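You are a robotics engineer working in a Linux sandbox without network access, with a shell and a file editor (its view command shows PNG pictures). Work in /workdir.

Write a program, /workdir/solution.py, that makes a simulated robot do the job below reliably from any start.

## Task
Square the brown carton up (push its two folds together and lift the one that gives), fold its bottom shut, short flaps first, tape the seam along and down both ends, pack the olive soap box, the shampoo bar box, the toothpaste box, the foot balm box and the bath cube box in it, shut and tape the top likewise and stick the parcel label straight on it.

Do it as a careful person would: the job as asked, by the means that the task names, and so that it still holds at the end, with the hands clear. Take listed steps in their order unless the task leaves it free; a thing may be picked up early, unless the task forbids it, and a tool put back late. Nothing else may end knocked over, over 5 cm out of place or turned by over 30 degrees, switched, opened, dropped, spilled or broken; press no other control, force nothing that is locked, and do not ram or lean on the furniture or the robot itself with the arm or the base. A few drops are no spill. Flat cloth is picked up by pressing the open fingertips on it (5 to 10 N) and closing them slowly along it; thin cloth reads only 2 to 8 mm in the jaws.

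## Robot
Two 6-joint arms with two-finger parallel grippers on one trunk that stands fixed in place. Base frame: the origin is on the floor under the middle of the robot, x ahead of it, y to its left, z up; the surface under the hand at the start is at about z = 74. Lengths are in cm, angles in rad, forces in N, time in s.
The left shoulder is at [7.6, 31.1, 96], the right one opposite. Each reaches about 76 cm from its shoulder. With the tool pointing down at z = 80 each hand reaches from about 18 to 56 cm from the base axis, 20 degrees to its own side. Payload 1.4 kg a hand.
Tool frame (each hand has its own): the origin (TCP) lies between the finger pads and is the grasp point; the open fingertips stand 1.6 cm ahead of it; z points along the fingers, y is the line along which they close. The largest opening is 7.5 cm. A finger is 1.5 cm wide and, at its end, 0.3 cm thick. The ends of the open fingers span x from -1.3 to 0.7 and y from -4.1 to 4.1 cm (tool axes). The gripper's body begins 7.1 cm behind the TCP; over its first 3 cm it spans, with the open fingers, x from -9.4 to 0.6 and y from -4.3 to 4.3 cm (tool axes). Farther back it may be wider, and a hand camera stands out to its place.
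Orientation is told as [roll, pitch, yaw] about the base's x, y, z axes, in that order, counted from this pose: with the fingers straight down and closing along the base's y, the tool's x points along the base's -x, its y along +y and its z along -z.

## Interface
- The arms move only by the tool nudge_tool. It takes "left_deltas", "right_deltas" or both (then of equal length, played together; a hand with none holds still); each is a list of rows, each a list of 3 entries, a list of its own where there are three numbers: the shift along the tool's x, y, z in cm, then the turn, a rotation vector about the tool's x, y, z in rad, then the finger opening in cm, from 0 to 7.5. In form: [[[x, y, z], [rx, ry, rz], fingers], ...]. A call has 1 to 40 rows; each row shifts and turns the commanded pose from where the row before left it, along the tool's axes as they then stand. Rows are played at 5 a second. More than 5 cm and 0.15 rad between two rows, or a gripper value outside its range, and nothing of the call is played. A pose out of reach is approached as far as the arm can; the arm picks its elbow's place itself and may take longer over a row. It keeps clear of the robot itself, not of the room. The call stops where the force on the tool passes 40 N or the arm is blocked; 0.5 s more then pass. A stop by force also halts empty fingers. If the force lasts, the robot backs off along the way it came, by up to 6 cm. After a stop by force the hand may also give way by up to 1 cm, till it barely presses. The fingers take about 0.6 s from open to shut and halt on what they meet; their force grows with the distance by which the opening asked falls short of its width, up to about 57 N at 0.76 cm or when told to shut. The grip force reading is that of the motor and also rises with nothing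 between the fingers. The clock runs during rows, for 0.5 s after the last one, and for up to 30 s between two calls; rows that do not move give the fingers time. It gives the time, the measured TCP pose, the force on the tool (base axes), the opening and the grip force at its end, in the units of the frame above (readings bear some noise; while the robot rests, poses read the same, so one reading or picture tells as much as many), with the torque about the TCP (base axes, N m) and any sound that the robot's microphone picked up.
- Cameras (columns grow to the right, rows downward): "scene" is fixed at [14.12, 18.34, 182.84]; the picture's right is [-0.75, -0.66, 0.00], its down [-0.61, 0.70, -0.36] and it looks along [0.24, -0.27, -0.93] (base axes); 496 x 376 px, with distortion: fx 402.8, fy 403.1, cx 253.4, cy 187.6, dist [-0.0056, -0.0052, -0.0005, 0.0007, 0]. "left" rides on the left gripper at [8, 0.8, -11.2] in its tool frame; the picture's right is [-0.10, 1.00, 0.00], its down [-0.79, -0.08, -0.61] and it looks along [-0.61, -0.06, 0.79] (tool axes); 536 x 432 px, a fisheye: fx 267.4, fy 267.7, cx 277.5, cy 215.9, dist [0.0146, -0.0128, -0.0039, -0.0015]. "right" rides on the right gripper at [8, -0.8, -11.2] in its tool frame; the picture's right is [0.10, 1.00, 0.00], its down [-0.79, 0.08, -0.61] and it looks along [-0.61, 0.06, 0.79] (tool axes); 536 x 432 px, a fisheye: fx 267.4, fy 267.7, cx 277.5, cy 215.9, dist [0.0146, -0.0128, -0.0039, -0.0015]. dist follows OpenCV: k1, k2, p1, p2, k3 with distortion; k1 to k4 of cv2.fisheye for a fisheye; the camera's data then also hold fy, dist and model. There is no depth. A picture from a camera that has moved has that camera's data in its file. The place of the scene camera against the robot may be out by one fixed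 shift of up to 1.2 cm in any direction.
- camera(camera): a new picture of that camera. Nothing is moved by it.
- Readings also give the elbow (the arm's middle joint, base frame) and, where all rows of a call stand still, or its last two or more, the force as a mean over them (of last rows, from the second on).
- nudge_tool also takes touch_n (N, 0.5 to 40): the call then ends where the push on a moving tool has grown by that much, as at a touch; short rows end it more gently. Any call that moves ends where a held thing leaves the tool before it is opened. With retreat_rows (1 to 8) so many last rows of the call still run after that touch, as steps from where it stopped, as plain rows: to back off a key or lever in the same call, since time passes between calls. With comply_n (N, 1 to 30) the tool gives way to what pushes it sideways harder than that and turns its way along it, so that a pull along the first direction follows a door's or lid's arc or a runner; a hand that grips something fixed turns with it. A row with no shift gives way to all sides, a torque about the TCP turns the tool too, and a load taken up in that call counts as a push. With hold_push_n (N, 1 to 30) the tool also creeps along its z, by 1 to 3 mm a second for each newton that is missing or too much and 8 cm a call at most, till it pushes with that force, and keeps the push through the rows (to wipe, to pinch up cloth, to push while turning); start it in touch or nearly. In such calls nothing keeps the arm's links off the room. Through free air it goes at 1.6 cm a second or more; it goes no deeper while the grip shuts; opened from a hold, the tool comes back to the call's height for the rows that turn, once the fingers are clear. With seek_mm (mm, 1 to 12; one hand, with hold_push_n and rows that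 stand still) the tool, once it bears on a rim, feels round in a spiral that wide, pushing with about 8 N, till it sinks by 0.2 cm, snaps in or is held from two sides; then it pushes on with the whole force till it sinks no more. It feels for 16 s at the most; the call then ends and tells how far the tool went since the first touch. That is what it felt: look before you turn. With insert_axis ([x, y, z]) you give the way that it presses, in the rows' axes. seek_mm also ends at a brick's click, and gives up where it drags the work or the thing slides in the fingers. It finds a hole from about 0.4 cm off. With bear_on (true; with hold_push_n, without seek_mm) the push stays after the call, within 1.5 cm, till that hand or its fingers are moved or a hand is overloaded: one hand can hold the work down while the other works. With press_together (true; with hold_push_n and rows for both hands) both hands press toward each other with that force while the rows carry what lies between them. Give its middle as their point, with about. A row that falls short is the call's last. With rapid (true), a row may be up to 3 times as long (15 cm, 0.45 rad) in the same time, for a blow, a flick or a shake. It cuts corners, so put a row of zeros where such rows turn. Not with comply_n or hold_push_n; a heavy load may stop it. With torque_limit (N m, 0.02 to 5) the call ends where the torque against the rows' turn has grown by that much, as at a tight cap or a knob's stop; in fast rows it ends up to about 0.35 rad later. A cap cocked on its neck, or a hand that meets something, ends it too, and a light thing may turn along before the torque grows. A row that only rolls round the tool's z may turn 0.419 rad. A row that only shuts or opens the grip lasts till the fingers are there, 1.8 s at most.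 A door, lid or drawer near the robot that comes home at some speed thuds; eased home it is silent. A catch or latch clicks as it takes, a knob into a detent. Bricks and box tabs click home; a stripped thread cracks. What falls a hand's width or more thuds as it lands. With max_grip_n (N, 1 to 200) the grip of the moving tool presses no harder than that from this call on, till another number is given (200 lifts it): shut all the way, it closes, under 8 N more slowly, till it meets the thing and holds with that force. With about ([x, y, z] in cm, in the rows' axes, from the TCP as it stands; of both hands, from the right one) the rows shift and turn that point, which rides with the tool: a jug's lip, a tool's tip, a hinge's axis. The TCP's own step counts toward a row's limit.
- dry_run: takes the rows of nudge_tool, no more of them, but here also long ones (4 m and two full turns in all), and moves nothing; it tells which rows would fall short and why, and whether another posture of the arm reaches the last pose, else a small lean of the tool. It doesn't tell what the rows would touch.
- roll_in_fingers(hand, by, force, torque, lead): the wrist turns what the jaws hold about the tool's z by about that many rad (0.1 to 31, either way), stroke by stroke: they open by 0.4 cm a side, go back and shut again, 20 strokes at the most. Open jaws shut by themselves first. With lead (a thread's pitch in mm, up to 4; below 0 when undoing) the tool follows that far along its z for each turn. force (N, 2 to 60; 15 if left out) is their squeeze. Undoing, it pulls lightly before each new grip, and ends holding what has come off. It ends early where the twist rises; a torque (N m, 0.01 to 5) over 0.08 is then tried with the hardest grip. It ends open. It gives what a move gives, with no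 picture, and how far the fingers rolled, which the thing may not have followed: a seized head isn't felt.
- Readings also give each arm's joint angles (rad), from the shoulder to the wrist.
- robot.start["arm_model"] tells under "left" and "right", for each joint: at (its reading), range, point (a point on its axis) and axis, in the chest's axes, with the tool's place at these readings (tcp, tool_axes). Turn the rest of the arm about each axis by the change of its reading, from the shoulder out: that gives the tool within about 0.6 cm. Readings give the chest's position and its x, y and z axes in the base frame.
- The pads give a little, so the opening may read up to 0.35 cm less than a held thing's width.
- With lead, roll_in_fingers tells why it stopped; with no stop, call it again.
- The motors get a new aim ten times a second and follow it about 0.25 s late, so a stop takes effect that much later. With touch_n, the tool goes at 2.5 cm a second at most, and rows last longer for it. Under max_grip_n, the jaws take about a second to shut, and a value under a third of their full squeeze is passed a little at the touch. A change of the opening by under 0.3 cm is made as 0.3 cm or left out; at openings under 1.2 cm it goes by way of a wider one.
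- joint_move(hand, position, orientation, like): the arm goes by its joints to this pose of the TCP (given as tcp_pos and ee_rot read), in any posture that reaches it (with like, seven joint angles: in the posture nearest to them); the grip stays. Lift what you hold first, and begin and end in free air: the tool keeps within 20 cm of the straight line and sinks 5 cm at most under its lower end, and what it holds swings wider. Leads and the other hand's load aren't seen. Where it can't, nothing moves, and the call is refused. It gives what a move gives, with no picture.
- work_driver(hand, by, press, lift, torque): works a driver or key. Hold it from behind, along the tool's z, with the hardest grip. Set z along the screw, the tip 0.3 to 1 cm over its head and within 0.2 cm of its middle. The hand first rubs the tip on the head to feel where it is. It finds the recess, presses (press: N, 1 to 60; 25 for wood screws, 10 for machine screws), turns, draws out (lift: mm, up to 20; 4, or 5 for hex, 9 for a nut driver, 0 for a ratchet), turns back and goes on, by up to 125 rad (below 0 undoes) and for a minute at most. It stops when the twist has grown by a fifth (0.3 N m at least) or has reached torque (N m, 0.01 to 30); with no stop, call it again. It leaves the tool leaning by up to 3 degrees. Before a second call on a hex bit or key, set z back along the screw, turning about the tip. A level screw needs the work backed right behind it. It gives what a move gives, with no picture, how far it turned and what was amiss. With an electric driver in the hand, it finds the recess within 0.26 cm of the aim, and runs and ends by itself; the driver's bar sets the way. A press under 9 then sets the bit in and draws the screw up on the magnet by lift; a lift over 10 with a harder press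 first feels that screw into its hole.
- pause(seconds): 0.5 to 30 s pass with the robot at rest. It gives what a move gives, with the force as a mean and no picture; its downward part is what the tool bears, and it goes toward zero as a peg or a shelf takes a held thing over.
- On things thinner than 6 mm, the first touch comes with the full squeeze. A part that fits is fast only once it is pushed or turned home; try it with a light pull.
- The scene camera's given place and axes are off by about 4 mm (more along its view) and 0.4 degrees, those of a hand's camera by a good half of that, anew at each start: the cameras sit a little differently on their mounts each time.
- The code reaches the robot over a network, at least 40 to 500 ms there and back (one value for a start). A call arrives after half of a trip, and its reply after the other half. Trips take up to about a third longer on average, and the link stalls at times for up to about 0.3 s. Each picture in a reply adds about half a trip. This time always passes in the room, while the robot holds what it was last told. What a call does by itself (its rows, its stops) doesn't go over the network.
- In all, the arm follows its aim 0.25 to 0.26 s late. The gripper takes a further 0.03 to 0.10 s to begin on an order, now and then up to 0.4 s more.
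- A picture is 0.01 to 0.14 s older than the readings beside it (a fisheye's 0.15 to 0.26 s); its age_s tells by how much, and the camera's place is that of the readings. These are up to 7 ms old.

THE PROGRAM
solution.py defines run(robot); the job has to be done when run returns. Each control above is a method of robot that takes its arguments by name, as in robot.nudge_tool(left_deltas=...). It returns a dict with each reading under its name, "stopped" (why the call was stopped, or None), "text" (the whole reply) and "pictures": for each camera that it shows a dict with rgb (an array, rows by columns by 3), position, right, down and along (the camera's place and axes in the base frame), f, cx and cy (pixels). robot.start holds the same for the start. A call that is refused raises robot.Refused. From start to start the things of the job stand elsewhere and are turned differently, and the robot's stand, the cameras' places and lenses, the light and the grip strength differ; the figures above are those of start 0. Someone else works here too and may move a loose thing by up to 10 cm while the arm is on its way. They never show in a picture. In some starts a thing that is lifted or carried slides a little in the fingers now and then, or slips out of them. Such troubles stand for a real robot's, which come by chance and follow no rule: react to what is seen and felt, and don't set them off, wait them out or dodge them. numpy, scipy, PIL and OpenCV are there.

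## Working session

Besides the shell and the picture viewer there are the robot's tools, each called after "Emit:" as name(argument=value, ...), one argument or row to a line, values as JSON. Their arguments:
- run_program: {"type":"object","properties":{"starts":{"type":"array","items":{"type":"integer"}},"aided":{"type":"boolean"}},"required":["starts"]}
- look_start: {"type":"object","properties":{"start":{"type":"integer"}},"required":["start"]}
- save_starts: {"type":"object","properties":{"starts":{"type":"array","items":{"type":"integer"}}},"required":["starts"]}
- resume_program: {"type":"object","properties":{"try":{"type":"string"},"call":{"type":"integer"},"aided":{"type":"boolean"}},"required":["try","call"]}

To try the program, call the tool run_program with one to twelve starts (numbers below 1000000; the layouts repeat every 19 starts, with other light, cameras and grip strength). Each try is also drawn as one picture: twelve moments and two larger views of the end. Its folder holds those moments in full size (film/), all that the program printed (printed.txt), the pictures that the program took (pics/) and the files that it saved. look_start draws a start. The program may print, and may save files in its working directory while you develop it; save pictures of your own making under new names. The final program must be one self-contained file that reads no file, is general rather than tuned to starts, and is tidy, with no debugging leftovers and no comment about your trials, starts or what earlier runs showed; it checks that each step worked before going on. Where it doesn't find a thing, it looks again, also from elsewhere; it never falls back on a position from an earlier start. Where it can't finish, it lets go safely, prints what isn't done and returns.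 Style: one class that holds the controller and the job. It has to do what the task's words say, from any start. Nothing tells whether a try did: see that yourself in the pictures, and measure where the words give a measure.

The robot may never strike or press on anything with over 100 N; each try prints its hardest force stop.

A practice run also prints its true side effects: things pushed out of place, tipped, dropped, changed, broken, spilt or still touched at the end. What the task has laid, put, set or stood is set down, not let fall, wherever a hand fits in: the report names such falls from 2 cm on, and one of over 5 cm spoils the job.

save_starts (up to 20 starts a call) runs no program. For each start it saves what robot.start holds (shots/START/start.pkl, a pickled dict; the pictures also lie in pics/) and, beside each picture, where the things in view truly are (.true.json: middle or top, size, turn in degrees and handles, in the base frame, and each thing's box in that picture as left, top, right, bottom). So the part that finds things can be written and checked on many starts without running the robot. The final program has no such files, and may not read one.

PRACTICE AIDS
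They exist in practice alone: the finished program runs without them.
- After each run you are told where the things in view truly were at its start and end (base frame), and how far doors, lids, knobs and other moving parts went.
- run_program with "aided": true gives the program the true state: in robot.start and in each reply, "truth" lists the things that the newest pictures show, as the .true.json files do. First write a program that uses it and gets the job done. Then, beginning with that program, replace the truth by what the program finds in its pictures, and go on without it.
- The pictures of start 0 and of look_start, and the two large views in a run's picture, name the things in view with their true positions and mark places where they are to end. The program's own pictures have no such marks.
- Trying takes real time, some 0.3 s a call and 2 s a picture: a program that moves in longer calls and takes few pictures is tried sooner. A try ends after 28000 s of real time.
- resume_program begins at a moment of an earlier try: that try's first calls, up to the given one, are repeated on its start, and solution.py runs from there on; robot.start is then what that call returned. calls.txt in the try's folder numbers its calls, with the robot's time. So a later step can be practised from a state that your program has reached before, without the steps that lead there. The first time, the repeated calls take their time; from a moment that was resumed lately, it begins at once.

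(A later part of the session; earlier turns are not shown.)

```bash
cd /workdir; ls; cat w/e62.py; cat w/s53.py; cat w/ed114.py
```

```text
build.py
pics
runs
shots
solution.py
src
start0
w

def run(robot):
    stages(robot, "tape1")
import glob,re
for d in sorted(glob.glob('/workdir/runs/1[01][189]_start*')):
    try: L=open(d+'/log.txt').read().splitlines()
    except: continue
    R=[(i,l) for i,l in enumerate(L) if re.match(r'  R\d+ ',l)]
    starts=[k for k,(i,l) in enumerate(R) if re.search(r'-5.0 4.5\)',l)]
    out=[]
    for k in starts:
        seg=[l for _,l in R[k:k+12]]
        z=[float(m.group(1)) for l in seg[:4] if (m:=re.search(r', ([\d.]+)\] ',l))]
        al=[float(re.search(r'-> \((\S+)',l).group(1)) for l in seg[:4]]
        n=next((j for j,l in enumerate(seg) if ' 0.8 9.0)' in l),-1)
        snap=[j for j,l in enumerate(seg) if 'snap' in l]
        nxt=[l for l in L[R[k][0]:R[k][0]+110] if l.startswith('!! TROUBLE') or l.startswith('== ')]
        out.append(f"[dz {max(z)-z[0] if z else -1:.1f} da {al[1]-al[0]:.1f}/{al[3]-al[0]:.1f} n{n}{' SNAP' if snap else ''}{' T' if nxt and nxt[0][0]=='!' else ''}]")
    print(d[-12:],*out)
import sys
sys.path.insert(0,'/workdir/w'); from ed import *
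sub("f_flaps.py", '''        _, z = self.roll((wall, level - leg, -5, 7), (wall, level - 3.3, -5, 7, -1))
        self.roll((wall, 2 * level - 5.3 - z, -5, 6.5, -1))
        wall = max(wall, self.roll((wall, level - 2, -5, 0.8))[0] + 0.25)
        for over in (0.7, 1.4, 2.1):
''', '''        along, z = self.roll((wall, level - leg, -5, 7), (wall, level - 3.3, -5, 7, -1))
        tipped = np.clip(0.85 * (along - wall - 0.6), 0, 1.5)  # how far this end has risen as the carton gives way
        self.roll((wall, 2 * level - 5.3 - z + tipped, -5, 6.5, -1))
        wall = max(wall, self.roll((wall, level - 2 + 0.7 * tipped, -5, 0.8))[0] + 0.25)
        for over in np.array([0.7, 1.4, 2.1]) + 0.7 * tipped:
''')
sub("j_label.py", '''        self.move(right=aims[3:], step=1.2)
        self.dbg_label("peeled")  #dbg
''', '')
sub("j_label.py", '''        self.carrying["right"] = "label", posture
''', '''        self.carrying["right"] = "label", posture
        self.move(right=aims[3:], step=1.2)
        self.dbg_label("peeled")  #dbg
''')
```

Emit:
resume_program(
  try="119_start415",
  call=176,
  aided=true,
)

```text
start 415: the program ran to its end; ended at 647 s after 65 calls; force stops 0; side effects: none; picture: runs/120_start415/film.png
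truly, at the start (base frame, cm): brown carton middle [48.9, 7.1, 74.2], turned -80.0 degrees; olive soap box middle [66.8, 31.8, 75.5], turned 117.0 degrees; brown carton inside top [44.5, 6.3, 82.3], turned -80.0 degrees; shampoo bar box middle [42.0, 42.5, 75.5], turned -154.0 degrees; toothpaste box middle [71.0, 17.3, 75.5], turned 75.0 degrees; foot balm box middle [37.4, 22.2, 75.8], turned -80.0 degrees; bath cube box middle [47.0, 28.3, 75.6], turned -98.0 degrees; parcel label middle [74.5, -27.7, 81.5], turned -102.0 degrees; brown carton back bottom flap middle [42.8, -10.3, 75.1], turned to 0.0 degrees (shut 90.0, open 0.0); brown carton front bottom flap middle [39.9, 5.4, 74.2], turned to 0.0 degrees (shut 90.0, open 0.0); brown carton left bottom flap middle [39.7, 8.9, 74.8], turned to 0.0 degrees (shut 90.0, open 0.0); brown carton back wall middle [51.8, -8.7, 75.1], turned to 178.0 degrees (shut 90.0, open 0.0); brown carton left wall middle [48.2, 10.5, 74.8], turned to 2.0 degrees (shut 90.0, open 0.0); brown carton back top flap middle [60.8, -7.0, 75.1], turned to 0.0 degrees (shut 90.0, open 0.0); brown carton front top flap middle [57.9, 8.7, 74.2], turned to 0.0 degrees (shut 90.0, open 0.0); brown carton left top flap middle [56.8, 12.1, 74.8], turned to 0.0 degrees (shut 90.0, open 0.0)
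truly, at the end (base frame, cm): brown carton middle [35.0, -14.4, 87.1], turned -32.0 degrees; olive soap box middle [52.5, 50.0, 75.5], turned -157.0 degrees; brown carton inside top [39.3, -7.5, 91.6], turned -32.0 degrees; shampoo bar box middle [42.0, 42.5, 75.5], turned -154.0 degrees; toothpaste box middle [57.4, 40.0, 75.5], turned 11.0 degrees; foot balm box middle [37.4, 22.2, 75.8], turned -80.0 degrees; bath cube box middle [45.6, 28.2, 75.6], turned -94.0 degrees; parcel label middle [74.5, -27.7, 81.5], turned -102.0 degrees
truly, parts that move: brown carton back bottom flap turns from 90 (shut) to 0 (open) degrees: 0 at the start, -5.4 to 90.8 on the way, 90.7 at the end; brown carton front bottom flap turns from 90 (shut) to 0 (open) degrees: 0 at the start, -8 to 90.6 on the way, 90.5 at the end; brown carton left bottom flap turns from 90 (shut) to 0 (open) degrees: 0 at the start, -0.1 to 162.3 on the way, 99.3 at the end; brown carton back wall turns from 90 (shut) to 0 (open) degrees: 178 at the start, 45 to 178 on the way, 89.3 at the end; brown carton left wall turns from 90 (shut) to 0 (open) degrees: 2 at the start, 2 to 135 on the way, 90.7 at the end; brown carton back top flap turns from 90 (shut) to 0 (open) degrees: 0 at the start, -1.4 to 1 on the way, 0 at the end; brown carton front top flap turns from 90 (shut) to 0 (open) degrees: 0 at the start, -0.4 to 4.6 on the way, 1.5 at the end; brown carton left top flap turns from 90 (shut) to 0 (open) degrees: 0 at the start, -0.6 to 0 on the way, -0.6 at the end
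done
```

```bash
cd /workdir; sed -i "s#runs/1\[01\]\[189\]_start\*#runs/12[0-9]_start*#" w/s53.py; python3 w/s53.py; grep -nE '^  R[0-9]+ |TROUBLE|^== |snap' runs/120_start415/log.txt | cut -c1-170 | head -70
```

```text
120_start415 [dz 0.4 da 1.5/0.6 n5]
9:  R188 (-8.0 4.0 -5.0) -> (-8.2 0.2 4.1) f (-0.1 -0.2 -0.0) [34.7, -14.5, 87.2] -33.0 
11:  R191 (-8.0 1.2 -5.0 0.0 3.0 -5.5) -> (-8.2 -5.6 1.2) f (0.1 0.3 -2.9) [34.8, -14.5, 87.1] -32.0 
12:  R192 (-16.5 -5.8 -5.0) -> (-16.6 0.1 -5.4) f (0.1 0.5 -0.7) [34.8, -14.5, 87.1] -32.0 
13:  R193 (-13.0 -5.8 -5.0 4.5) -> (-12.7 0.1 -5.5) f (4.2 0.1 -0.6) [34.7, -14.4, 87.2] -32.0 
14:  R194 (-12.7 -2.1 -5.0 7.0 -1.0) -> (-11.2 0.1 -1.3) f (6.2 0.5 -0.8) [33.8, -13.8, 87.5] -33.0  heard: rip
15:  R195 (-12.7 -0.8 -5.0 6.5 -1.0) -> (-11.0 0.3 0.0) f (5.5 -0.1 -0.8) [33.7, -13.7, 87.6] -33.0  heard: rip
16:  R196 (-12.7 -0.2 -5.0 0.8) -> (-12.1 0.2 0.1) f (0.3 -0.6 -0.4) [34.0, -14.0, 87.4] -33.0 
17:  R197 (-9.3 2.5 -5.0 0.0 -0.5) -> (-9.5 0.2 2.8) f (-0.1 0.1 0.1) [34.1, -14.0, 87.4] -33.0 
18:  R198 (-9.5 1.2 -5.0 0.8 9.0) -> (-9.1 -0.0 1.1) f (0.6 -0.2 -8.6) [34.7, -14.4, 87.1] -32.0  heard: rip
19:  R199 (-8.3 1.2 -5.0 1.2 11.0) -> (-8.1 -0.2 1.1) f (1.1 -0.3 -10.8) [34.7, -14.4, 87.1] -32.0 
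20:  R200 (-6.8 1.2 -5.0 1.2 11.0) -> (-6.8 0.1 1.0) f (1.0 -0.7 -10.3) [34.7, -14.4, 87.1] -32.0  heard: rip
21:  R201 (-5.3 1.2 -5.0 1.2 11.0) -> (-5.4 0.0 1.1) f (1.0 -0.7 -10.3) [34.7, -14.4, 87.1] -32.0  heard: rip
22:  R202 (-3.8 1.2 -5.0 1.2 11.0) -> (-3.9 0.0 1.0) f (1.0 -1.3 -9.9) [34.7, -14.4, 87.1] -32.0  heard: rip
23:  R203 (-2.3 1.2 -5.0 1.2 11.0) -> (-2.4 -0.1 1.0) f (1.0 -0.9 -10.1) [34.7, -14.4, 87.1] -32.0 
26:  R207 (-0.8 1.2 -1.0 1.2 11.0) -> (-0.4 -0.3 1.0) f (0.9 -0.5 -10.5) [34.7, -14.4, 87.1] -32.0  heard: rip
27:  R208 (0.6 1.2 4.0 1.2 11.0) -> (1.4 -0.2 1.1) f (0.8 -0.1 -10.9) [34.7, -14.4, 87.1] -32.0  heard: rip
28:  R209 (2.0 1.2 10.0 1.2 11.0) -> (2.7 -0.1 1.1) f (0.8 -0.3 -10.9) [34.7, -14.4, 87.1] -32.0  heard: rip
29:  R210 (3.5 1.2 17.0 1.2 10.5) -> (4.1 0.1 1.1) f (0.7 -0.4 -10.2) [34.7, -14.4, 87.1] -32.0  heard: rip
30:  R211 (4.9 1.2 24.0 1.2 10.0) -> (5.6 0.2 1.2) f (0.8 -0.3 -9.8) [34.7, -14.4, 87.1] -32.0  heard: rip
31:  R212 (6.3 1.2 31.0 1.2 9.5) -> (7.3 0.2 1.2) f (0.2 0.3 -10.0) [34.7, -14.4, 87.1] -32.0 
32:  R213 (7.8 1.2 39.0 1.2 9.0) -> (8.8 -0.0 1.2) f (-0.4 1.1 -9.8) [34.7, -14.4, 87.1] -32.0  heard: rip
33:  R214 (9.4 1.2 46.0 1.0 7.0) -> (10.1 -0.0 1.2) f (-0.3 0.8 -7.6) [34.7, -14.4, 87.1] -32.0  heard: rip
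34:  R215 (11.0 1.2 46.0 1.0 7.0) -> (13.5 -0.5 -1.2) f (-0.9 0.5 -3.9) [34.7, -14.4, 87.1] -32.0 
36:  R216 (13.5 -1.4 46.0) -> (13.9 0.3 -1.1) f (-1.1 0.9 -0.8) [34.7, -14.4, 87.1] -32.0 
38:  R217 (12.0 -1.4 46.0 -3.0 0.8) -> (12.5 0.2 -1.4) f (-3.3 -0.1 -0.7) [34.8, -14.4, 87.1] -32.0  heard: rip
40:  R218 (12.5 -1.2 46.0 -5.0 0.9) -> (12.3 -0.1 -1.1) f (-3.8 -1.4 0.1) [34.9, -14.5, 87.1] -32.0 
42:  R219 (12.5 -3.3 46.0 -5.0 0.9) -> (12.4 -0.1 -2.9) f (-4.8 -0.2 -0.9) [34.9, -14.5, 87.1] -32.0  heard: rip
44:  R220 (12.5 -6.4 46.0 -5.0 0.9) -> (12.4 -0.1 -6.2) f (-4.6 -0.7 -0.6) [34.9, -14.5, 87.1] -32.0  heard: rip
46:  R221 (14.0 -5.8 38.0) -> (14.3 0.1 -5.8) f (0.7 -1.7 0.9) [34.9, -14.5, 87.1] -32.0 
47:  R222 (15.5 -4.9 30.5) -> (15.8 0.2 -4.8) f (0.5 -1.3 0.7) [34.9, -14.5, 87.1] -32.0 
48:  R223 (17.5 -4.3 27.5) -> (17.7 0.4 -3.9) f (0.4 -1.4 0.5) [34.9, -14.5, 87.1] -32.0 
49:  R224 (19.5 -3.7 24.5) -> (19.7 0.2 -3.4) f (-0.1 -0.5 0.0) [34.9, -14.5, 87.1] -32.0 
50:  R225 (21.5 -3.1 21.5) -> (21.6 0.1 -2.7) f (-0.2 -0.2 -0.3) [34.9, -14.5, 87.1] -32.0  heard: snap
57:== tape1 call 241 t=647
```

```bash
cd /workdir; cat src/f_flaps.py
```

```text
    # ---------------------------------------------------------------- shutting and taping

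    def at_flap(self, k, posture, bent, push=0.0, off=0.0, along=0.0, outward=0.0):
        """The aim that has the shut fingertips on the outside of a flap that is bent in so far."""
        spin, lean, sweep = posture
        crease, out = side_of(self.carton, k)
        flap = flap_of(self.carton, k, bent).R
        lean = min(lean, np.interp(bent, [10, 90], [80, 25]) if k % 2 else 171 - bent)
        R = tilted(spin, lean, sweep * np.interp(bent, [60, 130], [1, 0.3]), -out)
        radius = np.interp(bent, [30, 90], [6.7, 5.7]) if k % 2 else 6.3
        edge = TIP + np.array([0.75, 0.3, 0.0]) * np.clip(-5 * flap[:, 0] @ R, -1, 1)
        spot = crease + radius * flap[:, 2] + (0.2 + off) * flap[:, 0] + along * self.seam()[1]
        return fingertip(spot, R, 0.0, outward * flap[:, 2] - push * flap[:, 0], edge)

    def on_flap(self, hand, k):
        """Where the fingertips are about a flap's crease (angle, distance), and how they push across and along it."""
        crease, out = side_of(self.carton, k)
        off, force = self.point(hand, self.aim[hand].at) - crease, self.felt(hand, self.aim[hand].at)
        bent = np.degrees(np.arctan2(-off @ out, off[2]))
        flap = flap_of(self.carton, k, bent).R
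        return bent, off @ flap[:, 2], -force @ flap[:, 0], force @ flap[:, 2]

    def folding(self, angles):
        """Flaps that go through these angles, for each side its own, as obstacles that give way to the fingertips."""
        ways = [[flap_of(self.carton, k, bent) for bent in way] for k, way in angles.items()]
        return [Block(np.array([[flap.centre - 2.0 * flap.R[:, 0]] for flap in way]),
                      np.array([flap.R for flap in way]), way[0].half) for way in ways]

    def shut_short_flaps(self, **last):
        """Pushes the short flaps in and creases them, each hand to its last angle."""
        tube, sides = self.carton, self.ends(self.carton)

        def way(hand, count):
            return np.minimum(np.linspace(0, max(last.values()), count), last[hand])

        def plan(hand, *posture):
            return [self.at_flap(sides[hand], posture, 0, 0, 3.0),
                    *(self.at_flap(sides[hand], posture, bent, 4.5) for bent in way(hand, 6))]

        self.blocks["short flaps"] = self.folding({sides[hand]: [0, *way(hand, 6)] for hand in SIDE})
        try:
            chosen = self.choose_pair(plan, FLAP_POSTURES, "fold the short flaps", ("carton", "walls", *BOXES),
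                                      need=1.0, enough=2.0, count=20)
        finally:
            self.note(tube)

        def both(steps):
            return {hand: [self.at_flap(sides[hand], chosen[hand], *step) for step in steps(hand)] for hand in SIDE}

        self.approach(**both(lambda hand: [(0, 0, 3.0)]))
        self.move(**both(lambda hand: [(bent, min(4.5, bent / 5)) for bent in way(hand, 12)]), step=1.3)
        self.dbg("pushed", *SIDE)  #dbg
        state = {hand: self.on_flap(hand, sides[hand]) for hand in SIDE}
        short = [hand for hand, (bent, far, *_) in state.items() if bent < last[hand] - 25 or not 3.5 < far < 8.5]
        last.update({hand: max(state[hand][0], 60) for hand in short})
        self.wait(0.5 if short else 10)
        self.move(**both(lambda hand: [(last[hand] - back, 0, off) for back, off in
                                       ((12, 0), (30, 0), (45, 0), (58, 0), (60, 2))]), step=2.0)
        flaps = {sides[hand]: 0.75 * (last[hand] - 25) for hand in SIDE}
        self.note(tube._replace(flaps=tuple(flaps.get(k, 0) for k in range(4))))
        if short:
            raise Trouble("a short flap does not go in")

    def tuck_in(self):
        """Drags the box that lies on the others toward the right end, from under the left short flap."""
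        top, d, across = self.seam()

        def plan(_, *posture):
            return [fingertip(top + along * d + 3.4 * across + z * UP, tilted(*posture, d), 0.0, push) for along, z, push in
                    ((1, 10, None), (1.5, -1.5, None), (1.5, -3.3, -5 * UP), (-1.3, -3.3, -5 * UP - 2.5 * d),
                     (-1.3, -1.5, None), (0.5, 3, None), (0.5, 10, None))]

        options = choices(graded(range(0, 360, 15)), graded(range(-30, 31, 10), 0, 50), graded(range(-20, 21, 10), 0, 50))
        hand, option = self.choose(SIDE, plan, options, "shift the box in the carton", ignore=("carton", *BOXES), need=-0.5)
        aims = plan(hand, *option)
        self.approach(**{hand: aims[0]})
        self.move(**{hand: aims[1:]}, step=1.2)
        self.dbg("tucked", hand); self.dbg_packed()  #dbg
        self.see_carton()

    def pin_short_flap(self):
        """Presses the right short flap onto the boxes, hard enough to hold the carton still. Gives the way back."""
        top, d, across = self.seam()

        def plan(_, *posture):
            return [fingertip(top + along * d - 2.3 * across + z * UP, tilted(*posture, d), 0.0, -push * UP)
                    for along, z, push in ((-13, 6, 0), (-8.6, 4, 0), (-8.6, 0, 8), (-8.6, -1.2, 22))]

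        self.blocks["long flaps"] += [flap_of(self.carton, self.ends(self.carton, 1)["left"], bent) for bent in (25, 50, 70, 90)]
        options = choices(graded(range(0, 360, 15)), graded(range(-20, 21, 10), 10, 100), graded(range(-20, 21, 10), 0, 50))
        aims = plan("right", *self.choose(["right"], plan, options, "hold the short flap down",
                                          ignore=("carton", "walls", "short flaps", *BOXES), enough=1.5)[1])
        self.approach(right=aims[0])
        self.move(right=aims[1:], step=1.5)
        self.dbg("pinned", "right")  #dbg
        if not -4.0 < self.point("right")[2] - top[2] < 0.2:
            raise Trouble("the short flap is not under the fingertips")
        return aims[1::-1]

    def slipperiness(self, hand, k, along, posture):
        """How readily the fingertips slide on a long flap that they push, for the way the arm gives."""
        aim, flap = self.at_flap(k, posture, 15, 0, 0, along), flap_of(self.carton, k, 15).R
        levers = joint_torques(self.arms[hand], self.solved(hand, [aim])[0][0], aim.p + aim.R @ aim.at, flap[:, [2, 0]])
        give = levers.T @ (levers / STIFFNESS[:, None])
        steadiness = np.linalg.eigvalsh(np.linalg.pinv(give) + 1.25 * np.array([[0, 1], [1, 0]]))[0]
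        return max(1.8 - steadiness, 0) + 5 * abs(give[0, 1])

    def fold_down(self, hands, alongs):
        """Pushes these hands' long flaps down and holds them, in steps from wherever the fingertips have got to.
        Gives the hands' ways back."""
        sides = self.ends(self.carton, 1)
        steps = [(0, 0, 3.0), (0, 0, 0), *((bent, 8.5, 0) for bent in (18, 36, 54, 72)), (90, 16, 0)]

        def aims(hand, option, *part):
            return [self.at_flap(sides[hand], option[1], *step[:3], option[0], *step[3:]) for step in part]

        def plan(hand, *option):
            return aims(hand, option, *steps)

        self.blocks["long flaps"] = self.folding({sides[hand]: [step[0] for step in steps] for hand in hands})
        postures = choices(graded(range(0, 360, 20)), graded(range(40, 81, 10)), graded(range(-60, 61, 15), 0, 150))
        options = {hand: sorted((cost + self.slipperiness(hand, sides[hand], *option), option)
                                for cost, option in choices(alongs, postures)) for hand in hands}
        rules = dict(ignore=("carton", "walls", "short flaps", *BOXES), enough=2.0)
        try:
            if len(hands) == 2:
                chosen = self.choose_pair(plan, options, "fold the long flaps", need=1.0, count=30, **rules)
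            else:
                chosen = dict([self.choose(hands, plan, options[hands[0]], "fold a long flap", **rules)])
        finally:
            self.keep_clear_of(self.carton)
        print("      slip", [F(self.slipperiness(h, sides[h], *o), 2) for h, o in chosen.items()])  #dbg
        (self.approach if len(hands) == 2 else self.travel)(**{hand: plan(hand, *chosen[hand])[0] for hand in hands})
        self.move(**{hand: aims(hand, chosen[hand], steps[1]) for hand in hands}, step=1.5)
        for _ in range(16):
            state = {hand: self.on_flap(hand, sides[hand]) for hand in hands}
            print("      flap", self.robot.n, *[F(s) for s in state.values()], self.truth(quiet=True) and self.flap_angles())  #dbg
            least = min(bent for bent, *_ in state.values())
            if least > 74 or not all(3.0 < far < 8.8 for _, far, *_ in state.values()):
                break
            self.move(**{hand: aims(hand, chosen[hand], (least + 12, np.clip(push, 1, 11), 0, np.clip(outward, -2, 2)))
                         for hand, (_, _, push, outward) in state.items()}, step=1.5)
        ways = {hand: aims(hand, chosen[hand], (max(least - 8, 0), 2, 0), (max(least - 30, 0), 0, 0), (max(least - 40, 0), 0, 2))
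                for hand in hands}
        for push in (16, 8) if least > 74 else ():
            if self.move(**{hand: aims(hand, chosen[hand], (90, 0.6 * push, 0), (90, push, 0)) for hand in hands}, step=1.5):
                break
        self.dbg("pushed", *hands)  #dbg
        state = {sides[hand]: self.on_flap(hand, sides[hand]) for hand in hands}
        down = [k for k, (bent, far, *_) in state.items() if 76 < bent < 108 and 3.0 < far < 8.8]
        flaps = [90 if down and not k % 2 else bent for k, bent in enumerate(self.carton.flaps)]
        for k in state:
            flaps[k] = 90 if k in down else max(flaps[k], 0.75 * (least - 25))
        self.note(self.carton._replace(flaps=tuple(flaps)))
        if len(down) < len(hands):
            self.move(**ways, step=1.5)
            raise Trouble("a long flap does not go down")
        return ways

    def let_flaps_up(self):
        """Takes the long flaps that were held down to have sprung back."""
        self.note(self.carton._replace(flaps=tuple(min(bent, 50) if k % 2 else bent
                                                   for k, bent in enumerate(self.carton.flaps))))

    def shut_long_flaps(self):
        """Pushes the long flaps in. One that is part way in goes first and holds the carton for the other; so does
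        the far one where a short flap stands up and has to be held down for it."""
        tube, sides = self.carton, self.ends(self.carton, 1)
        first = max(SIDE, key=lambda hand: tube.flaps[sides[hand]])
        beside = graded((-5, -3.5, -2), -5, 5)
        if tube.flaps[sides[first]] > 30:
            ways = self.fold_down([first], beside)
            ways.update(self.fold_down([OTHER[first]], beside))
        elif tube.shut:
            away = self.pin_short_flap()
            ways = self.fold_down(["left"], beside[:2])
            self.move(right=away, step=2.5)
            ways.update(self.fold_down(["right"], beside))
        else:
            ways = self.fold_down(list(SIDE), graded((0,)))
        self.wait(2)
        self.move(**ways, step=2.0)
        self.let_flaps_up()

    def seam(self):
        """The middle of the shut carton's top, the way along the seam toward the left, and the way across it."""
        d = self.carton.R[:, 0] * np.sign(self.carton.R[1, 0])
        return self.carton.centre + (HINGE[1] + CARD / 2) * UP, d, np.cross(d, UP)

    def hold_seam(self):
        """Presses both long flaps down with the left hand's two fingers."""
        top, d, _ = self.seam()

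        def plan(hand, slant):
            return [fingertip(top + 7.5 * d + z * UP, leaning(-d, slant, d), gap, -push * UP, np.array([0.4, 0.0, 1.6]))
                    for z, gap, push in ((9, 7.5, 0), (4.5, 7.5, 0), (2.8, 6.6, 8), (0.1, 5.6, 16))]

        option = self.choose(["left"], plan, choices(graded(range(0, 51, 10), 30, 40)), "hold the flaps down",
                             ignore=CARTON)[1]
        aims = plan("left", *option)
        self.approach(left=aims[0], ignore=("carton",))
        self.creased = False
        self.move(left=aims[1:], step=1.2, rest=2)
        if abs(self.point("left", aims[-1].at)[2] - top[2]) > 1.4:
            raise Trouble("the long flaps are not flat under the fingers")
        self.note(self.carton._replace(flaps=(90, 90, 90, 90)))

    def roller(self, along, height, lean, forward=0.0, down=0.0, aside=0.0):
        """The aim that has the gun's roller there at the seam, its handle leaning forward, with that push."""
        top, d, across = self.seam()
        R = turned(d, 3.5) @ turned(across, -lean) @ np.column_stack([-UP, -d, -across])
        spot = top + along * d + height * UP + (aside + self.roller_offset + self.roller_trim) * across
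        return self.gun_aim(spot - R @ GUN_ROLLER, R)._replace(push=forward * d - down * UP)

    def roll(self, *steps, step=1.5):
        """Takes the roller through these steps. Gives where it is then read: along the seam and over the top."""
        self.move(right=[self.roller(*s) for s in steps], step=step, turn=0.08)
        self.dbg_roller(steps[-1])  #dbg
        top, d, _ = self.seam()
        off = self.point("right", self.aim["right"].at) - top
        return off @ d, off[2]

    def steer(self):
        """Makes up for how far the roller has strayed from the seam."""
        top, _, across = self.seam()
        astray = (self.point("right", self.aim["right"].at) - top) @ across - self.roller_offset
        self.roller_trim = np.clip(self.roller_trim - 0.6 * astray, -1.5, 1.5)

    def roll_along(self, steps):
        """Takes the roller along the top, step by step, and back a little where no tape is heard to come off.
        Gives its height at the end."""
        k, silent, spare = 0, 0, 2
        while k < len(steps):
            z = self.roll(steps[k])[1]
            if abs(z - steps[k][1]) > 1.5:
                raise Trouble("the roller does not stay on the carton's top")
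            self.steer()
            k, silent = k + 1, 0 if "rip" in self.last["text"] else silent + 1
            if silent == 3 and spare:
                k, silent, spare = max(k - 4, 0), -2, spare - 1
        return z

    def aim_roller(self):
        """Looks along the held seam with the left hand's camera, and makes up for how far the roller hangs beside it."""
        top, d, across = self.seam()
        view, aside = self.look("left"), np.arange(-6, 6.01, 0.1)

        def rows(image, middles):
            return sampled(image, project(view, np.array(middles)[:, None] + aside[:, None] * across))

        tape = rows(view.tint @ unit(TINTS["tape"]), [top - 8 * d + z * UP for z in np.arange(2.0, 6.1, 0.25)]) > 0.62
        middles = [aside[row].mean() for row in tape if 42 < row.sum() < 62]
        light = rows(view.light, [top + along * d for along in range(-6, 1)]).mean(0)
        seam = aside[np.argmin(light - ndimage.median_filter(light, 15) + 0.02 * aside ** 2)]
        read = (self.point("right", self.aim["right"].at) - top) @ across
        print("      roller", F(tape.sum(1), 0), F(middles), "seam", F([seam, read, (light - ndimage.median_filter(light, 15)).min()], 2))  #dbg
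        if len(middles) > 1 and abs(offset := seam + read - np.median(middles)) < 2.2:
            self.roller_offset = offset
        elif self.tries < 3:
            raise Trouble("the tape gun has shifted in the fingers")

    def side_hold(self):
        """Aims for the left hand to press on the carton's top from the side, out of the gun's way, and with the
        fingers' ends: their thin edges would dig into the card."""
        top, d, across = self.seam()

        def plan(hand, along, spin, lean, sweep):
            R = tilted(spin, lean, sweep, -across)
            return [fingertip(top + along * d + 6.3 * across + z * UP, R, 0.0, -push * UP)
                    for z, push in ((3, 0), (0, 16))]

        later = self.solved("right", [self.roller(*s) for s in ((-2, 1.2, -5), (4, 1.2, 20), (10, 1.2, 42),
                                                                (13, -6, 46), (19, -6, 30))])[0]
        options = choices(graded((-3, 0, 3), 0, 20), graded(range(0, 360, 45)), graded(range(0, 46, 15), 30, 100),
                          graded(range(-45, 46, 15), 0, 100))
        options = [(cost, option) for cost, option in options if abs(tilted(*option[1:])[2, 1]) < 0.63]
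        found = self.ranked("left", plan, options, (*CARTON, "arm"), count=60)
        if not found:
            raise Trouble("there is no way to hold the carton for the tape")
        return max(found, key=lambda f: f[0] + min(2.5, self.arms_apart(
            "right", later, self.solved("left", f[2])[0][1], None, 0.0).min()))[2]

    def tape(self):
        """Lays one strip up the right end, along the seam and down the left end, and pulls it off there."""
        d = self.seam()[1]
        end, leg = LONG + CARD + 1.2, 7.0
        self.roller_offset = self.roller_trim = 0.0
        steady = self.side_hold()
        self.travel(right=self.roller(-end - 3.5, 4, 8))
        self.hold_seam()
        self.dbg("hold", "left")  #dbg
        self.roll((-8, 4, -5), step=2.5)
        self.wait(0.5)
        self.aim_roller()
        _, level = self.roll((-8, 3.5, -5, 0, 0, -5.5), (-8, 1.2, -5, 0, 3, -5.5))
        if not -0.2 < level < 2.6:
            raise Trouble("the roller does not find the carton's top")
        self.roll((-8, level + 2, -5, 0, 0, -5.5), (-end - 3.5, level + 2, 6), (-end - 3.5, level - leg, -5), step=2.0)
        wall, _ = self.roll((-end, level - leg, -5), (-end, level - leg, -5, 4.5))
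        if abs(wall + end) > 2.5:
            raise Trouble("the roller does not find the carton's end")
        far = wall + 2 * end
        along, z = self.roll((wall, level - leg, -5, 7), (wall, level - 3.3, -5, 7, -1))
        tipped = np.clip(0.85 * (along - wall - 0.6), 0, 1.5)  # how far this end has risen as the carton gives way
        self.roll((wall, 2 * level - 5.3 - z + tipped, -5, 6.5, -1))
        wall = max(wall, self.roll((wall, level - 2 + 0.7 * tipped, -5, 0.8))[0] + 0.25)
        for over in np.array([0.7, 1.4, 2.1]) + 0.7 * tipped:
            along, z = self.roll((wall, level + over, -5, 0.5, -0.5), (wall + 1.9 + over / 2, level + over, -5, 0, -0.5))
            if along > wall + 1.6 and self.roll((along, level, -5, 0.5, 2), (along, level, -5, 0.8, 9))[1] > level - 1.2:
                break
            self.roll((wall - 1, level - 2, -5))
        else:
            raise Trouble("the roller does not get onto the carton")
        self.roll_along([(along, level, -5, 1.2, 11) for along in wall + np.linspace(3.5, 9.5, 5)])
        self.move(left=self.shifted("left", 3 * UP + 1 * d))
        self.travel(left=steady[0]._replace(gap=0.0))
        self.move(left=steady[1], step=1.2)
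        self.dbg("steady", "left")  #dbg
        leans, presses = (-1, 4, 10, 17, 24, 31, 39), (11, 11, 11, 10.5, 10, 9.5, 9)
        level = self.roll_along([(along, level, lean, 1.2, press)
                                 for along, lean, press in zip(np.linspace(wall + 11, far - 5.6, 7), leans, presses)])
        for along in (far - 4, *np.arange(far - 2.4, far + 3.5, 0.8)):
            wall, z = self.roll((along, level, 46, 1, 7))
            if z < level - 1.2:
                break
        else:
            raise Trouble("the roller does not get off the carton")
        self.roller_trim = 0.0
        self.roll((wall, z, 46), (wall, level - 2.6, 46))
        wall, _ = self.roll((wall - 1.5, level - 2.6, 46, -3, 0.8))
        for down in (2.4, 4.5, leg + 0.6):
            self.steer()
            self.roll((wall, level - down, 46, -5, 0.9))
        self.roll((wall, level - leg, 46), (wall + 1.5, level - leg, 38))
        for out in (3, 5, 7, 9, 11):
            self.roll((wall + out, level - leg + 0.3 * out, 35 - 1.5 * out))
            if "snap" in self.last["text"]:
                break
        self.move(left=steady[0])

    def taped(self):
        """Whether tape shows along the whole seam and down both ends."""
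        above = self.see_carton(*part_shut(self.carton))
        top, d, across = self.seam()

        def shows(view, stations):
            points = np.array(stations)[:, None] + np.linspace(-6.5, 6.5, 27)[:, None] * across
            tan = sampled(view.tint @ unit(TINTS["tape"]), project(view, points))
            strip, beside = np.sort(tan[:, 9:18])[:, -4], np.median(np.hstack([tan[:, :5], tan[:, -5:]]), axis=1)
            print("      tape", F(strip, 2), F(strip - beside, 2))  #dbg
            return bool(np.all(strip > beside + 0.05))

        stations = top + np.arange(-10, 11, 2)[:, None] * d
        if not shows(above, stations[in_sight(above, stations)]):
            return False
        for hand, side in SIDE.items():
            edge = top + side * (LONG + CARD) * d
            if any(self.look_at(hand, edge - 4 * UP, far, face=side * d, slant=72.5) for far in (24, 20, 28)):
                if not shows(self.look(hand), [edge - down * UP for down in (1.5, 2.5, 3.5)]):
                    return False
            self.park(hand)
        return True
```

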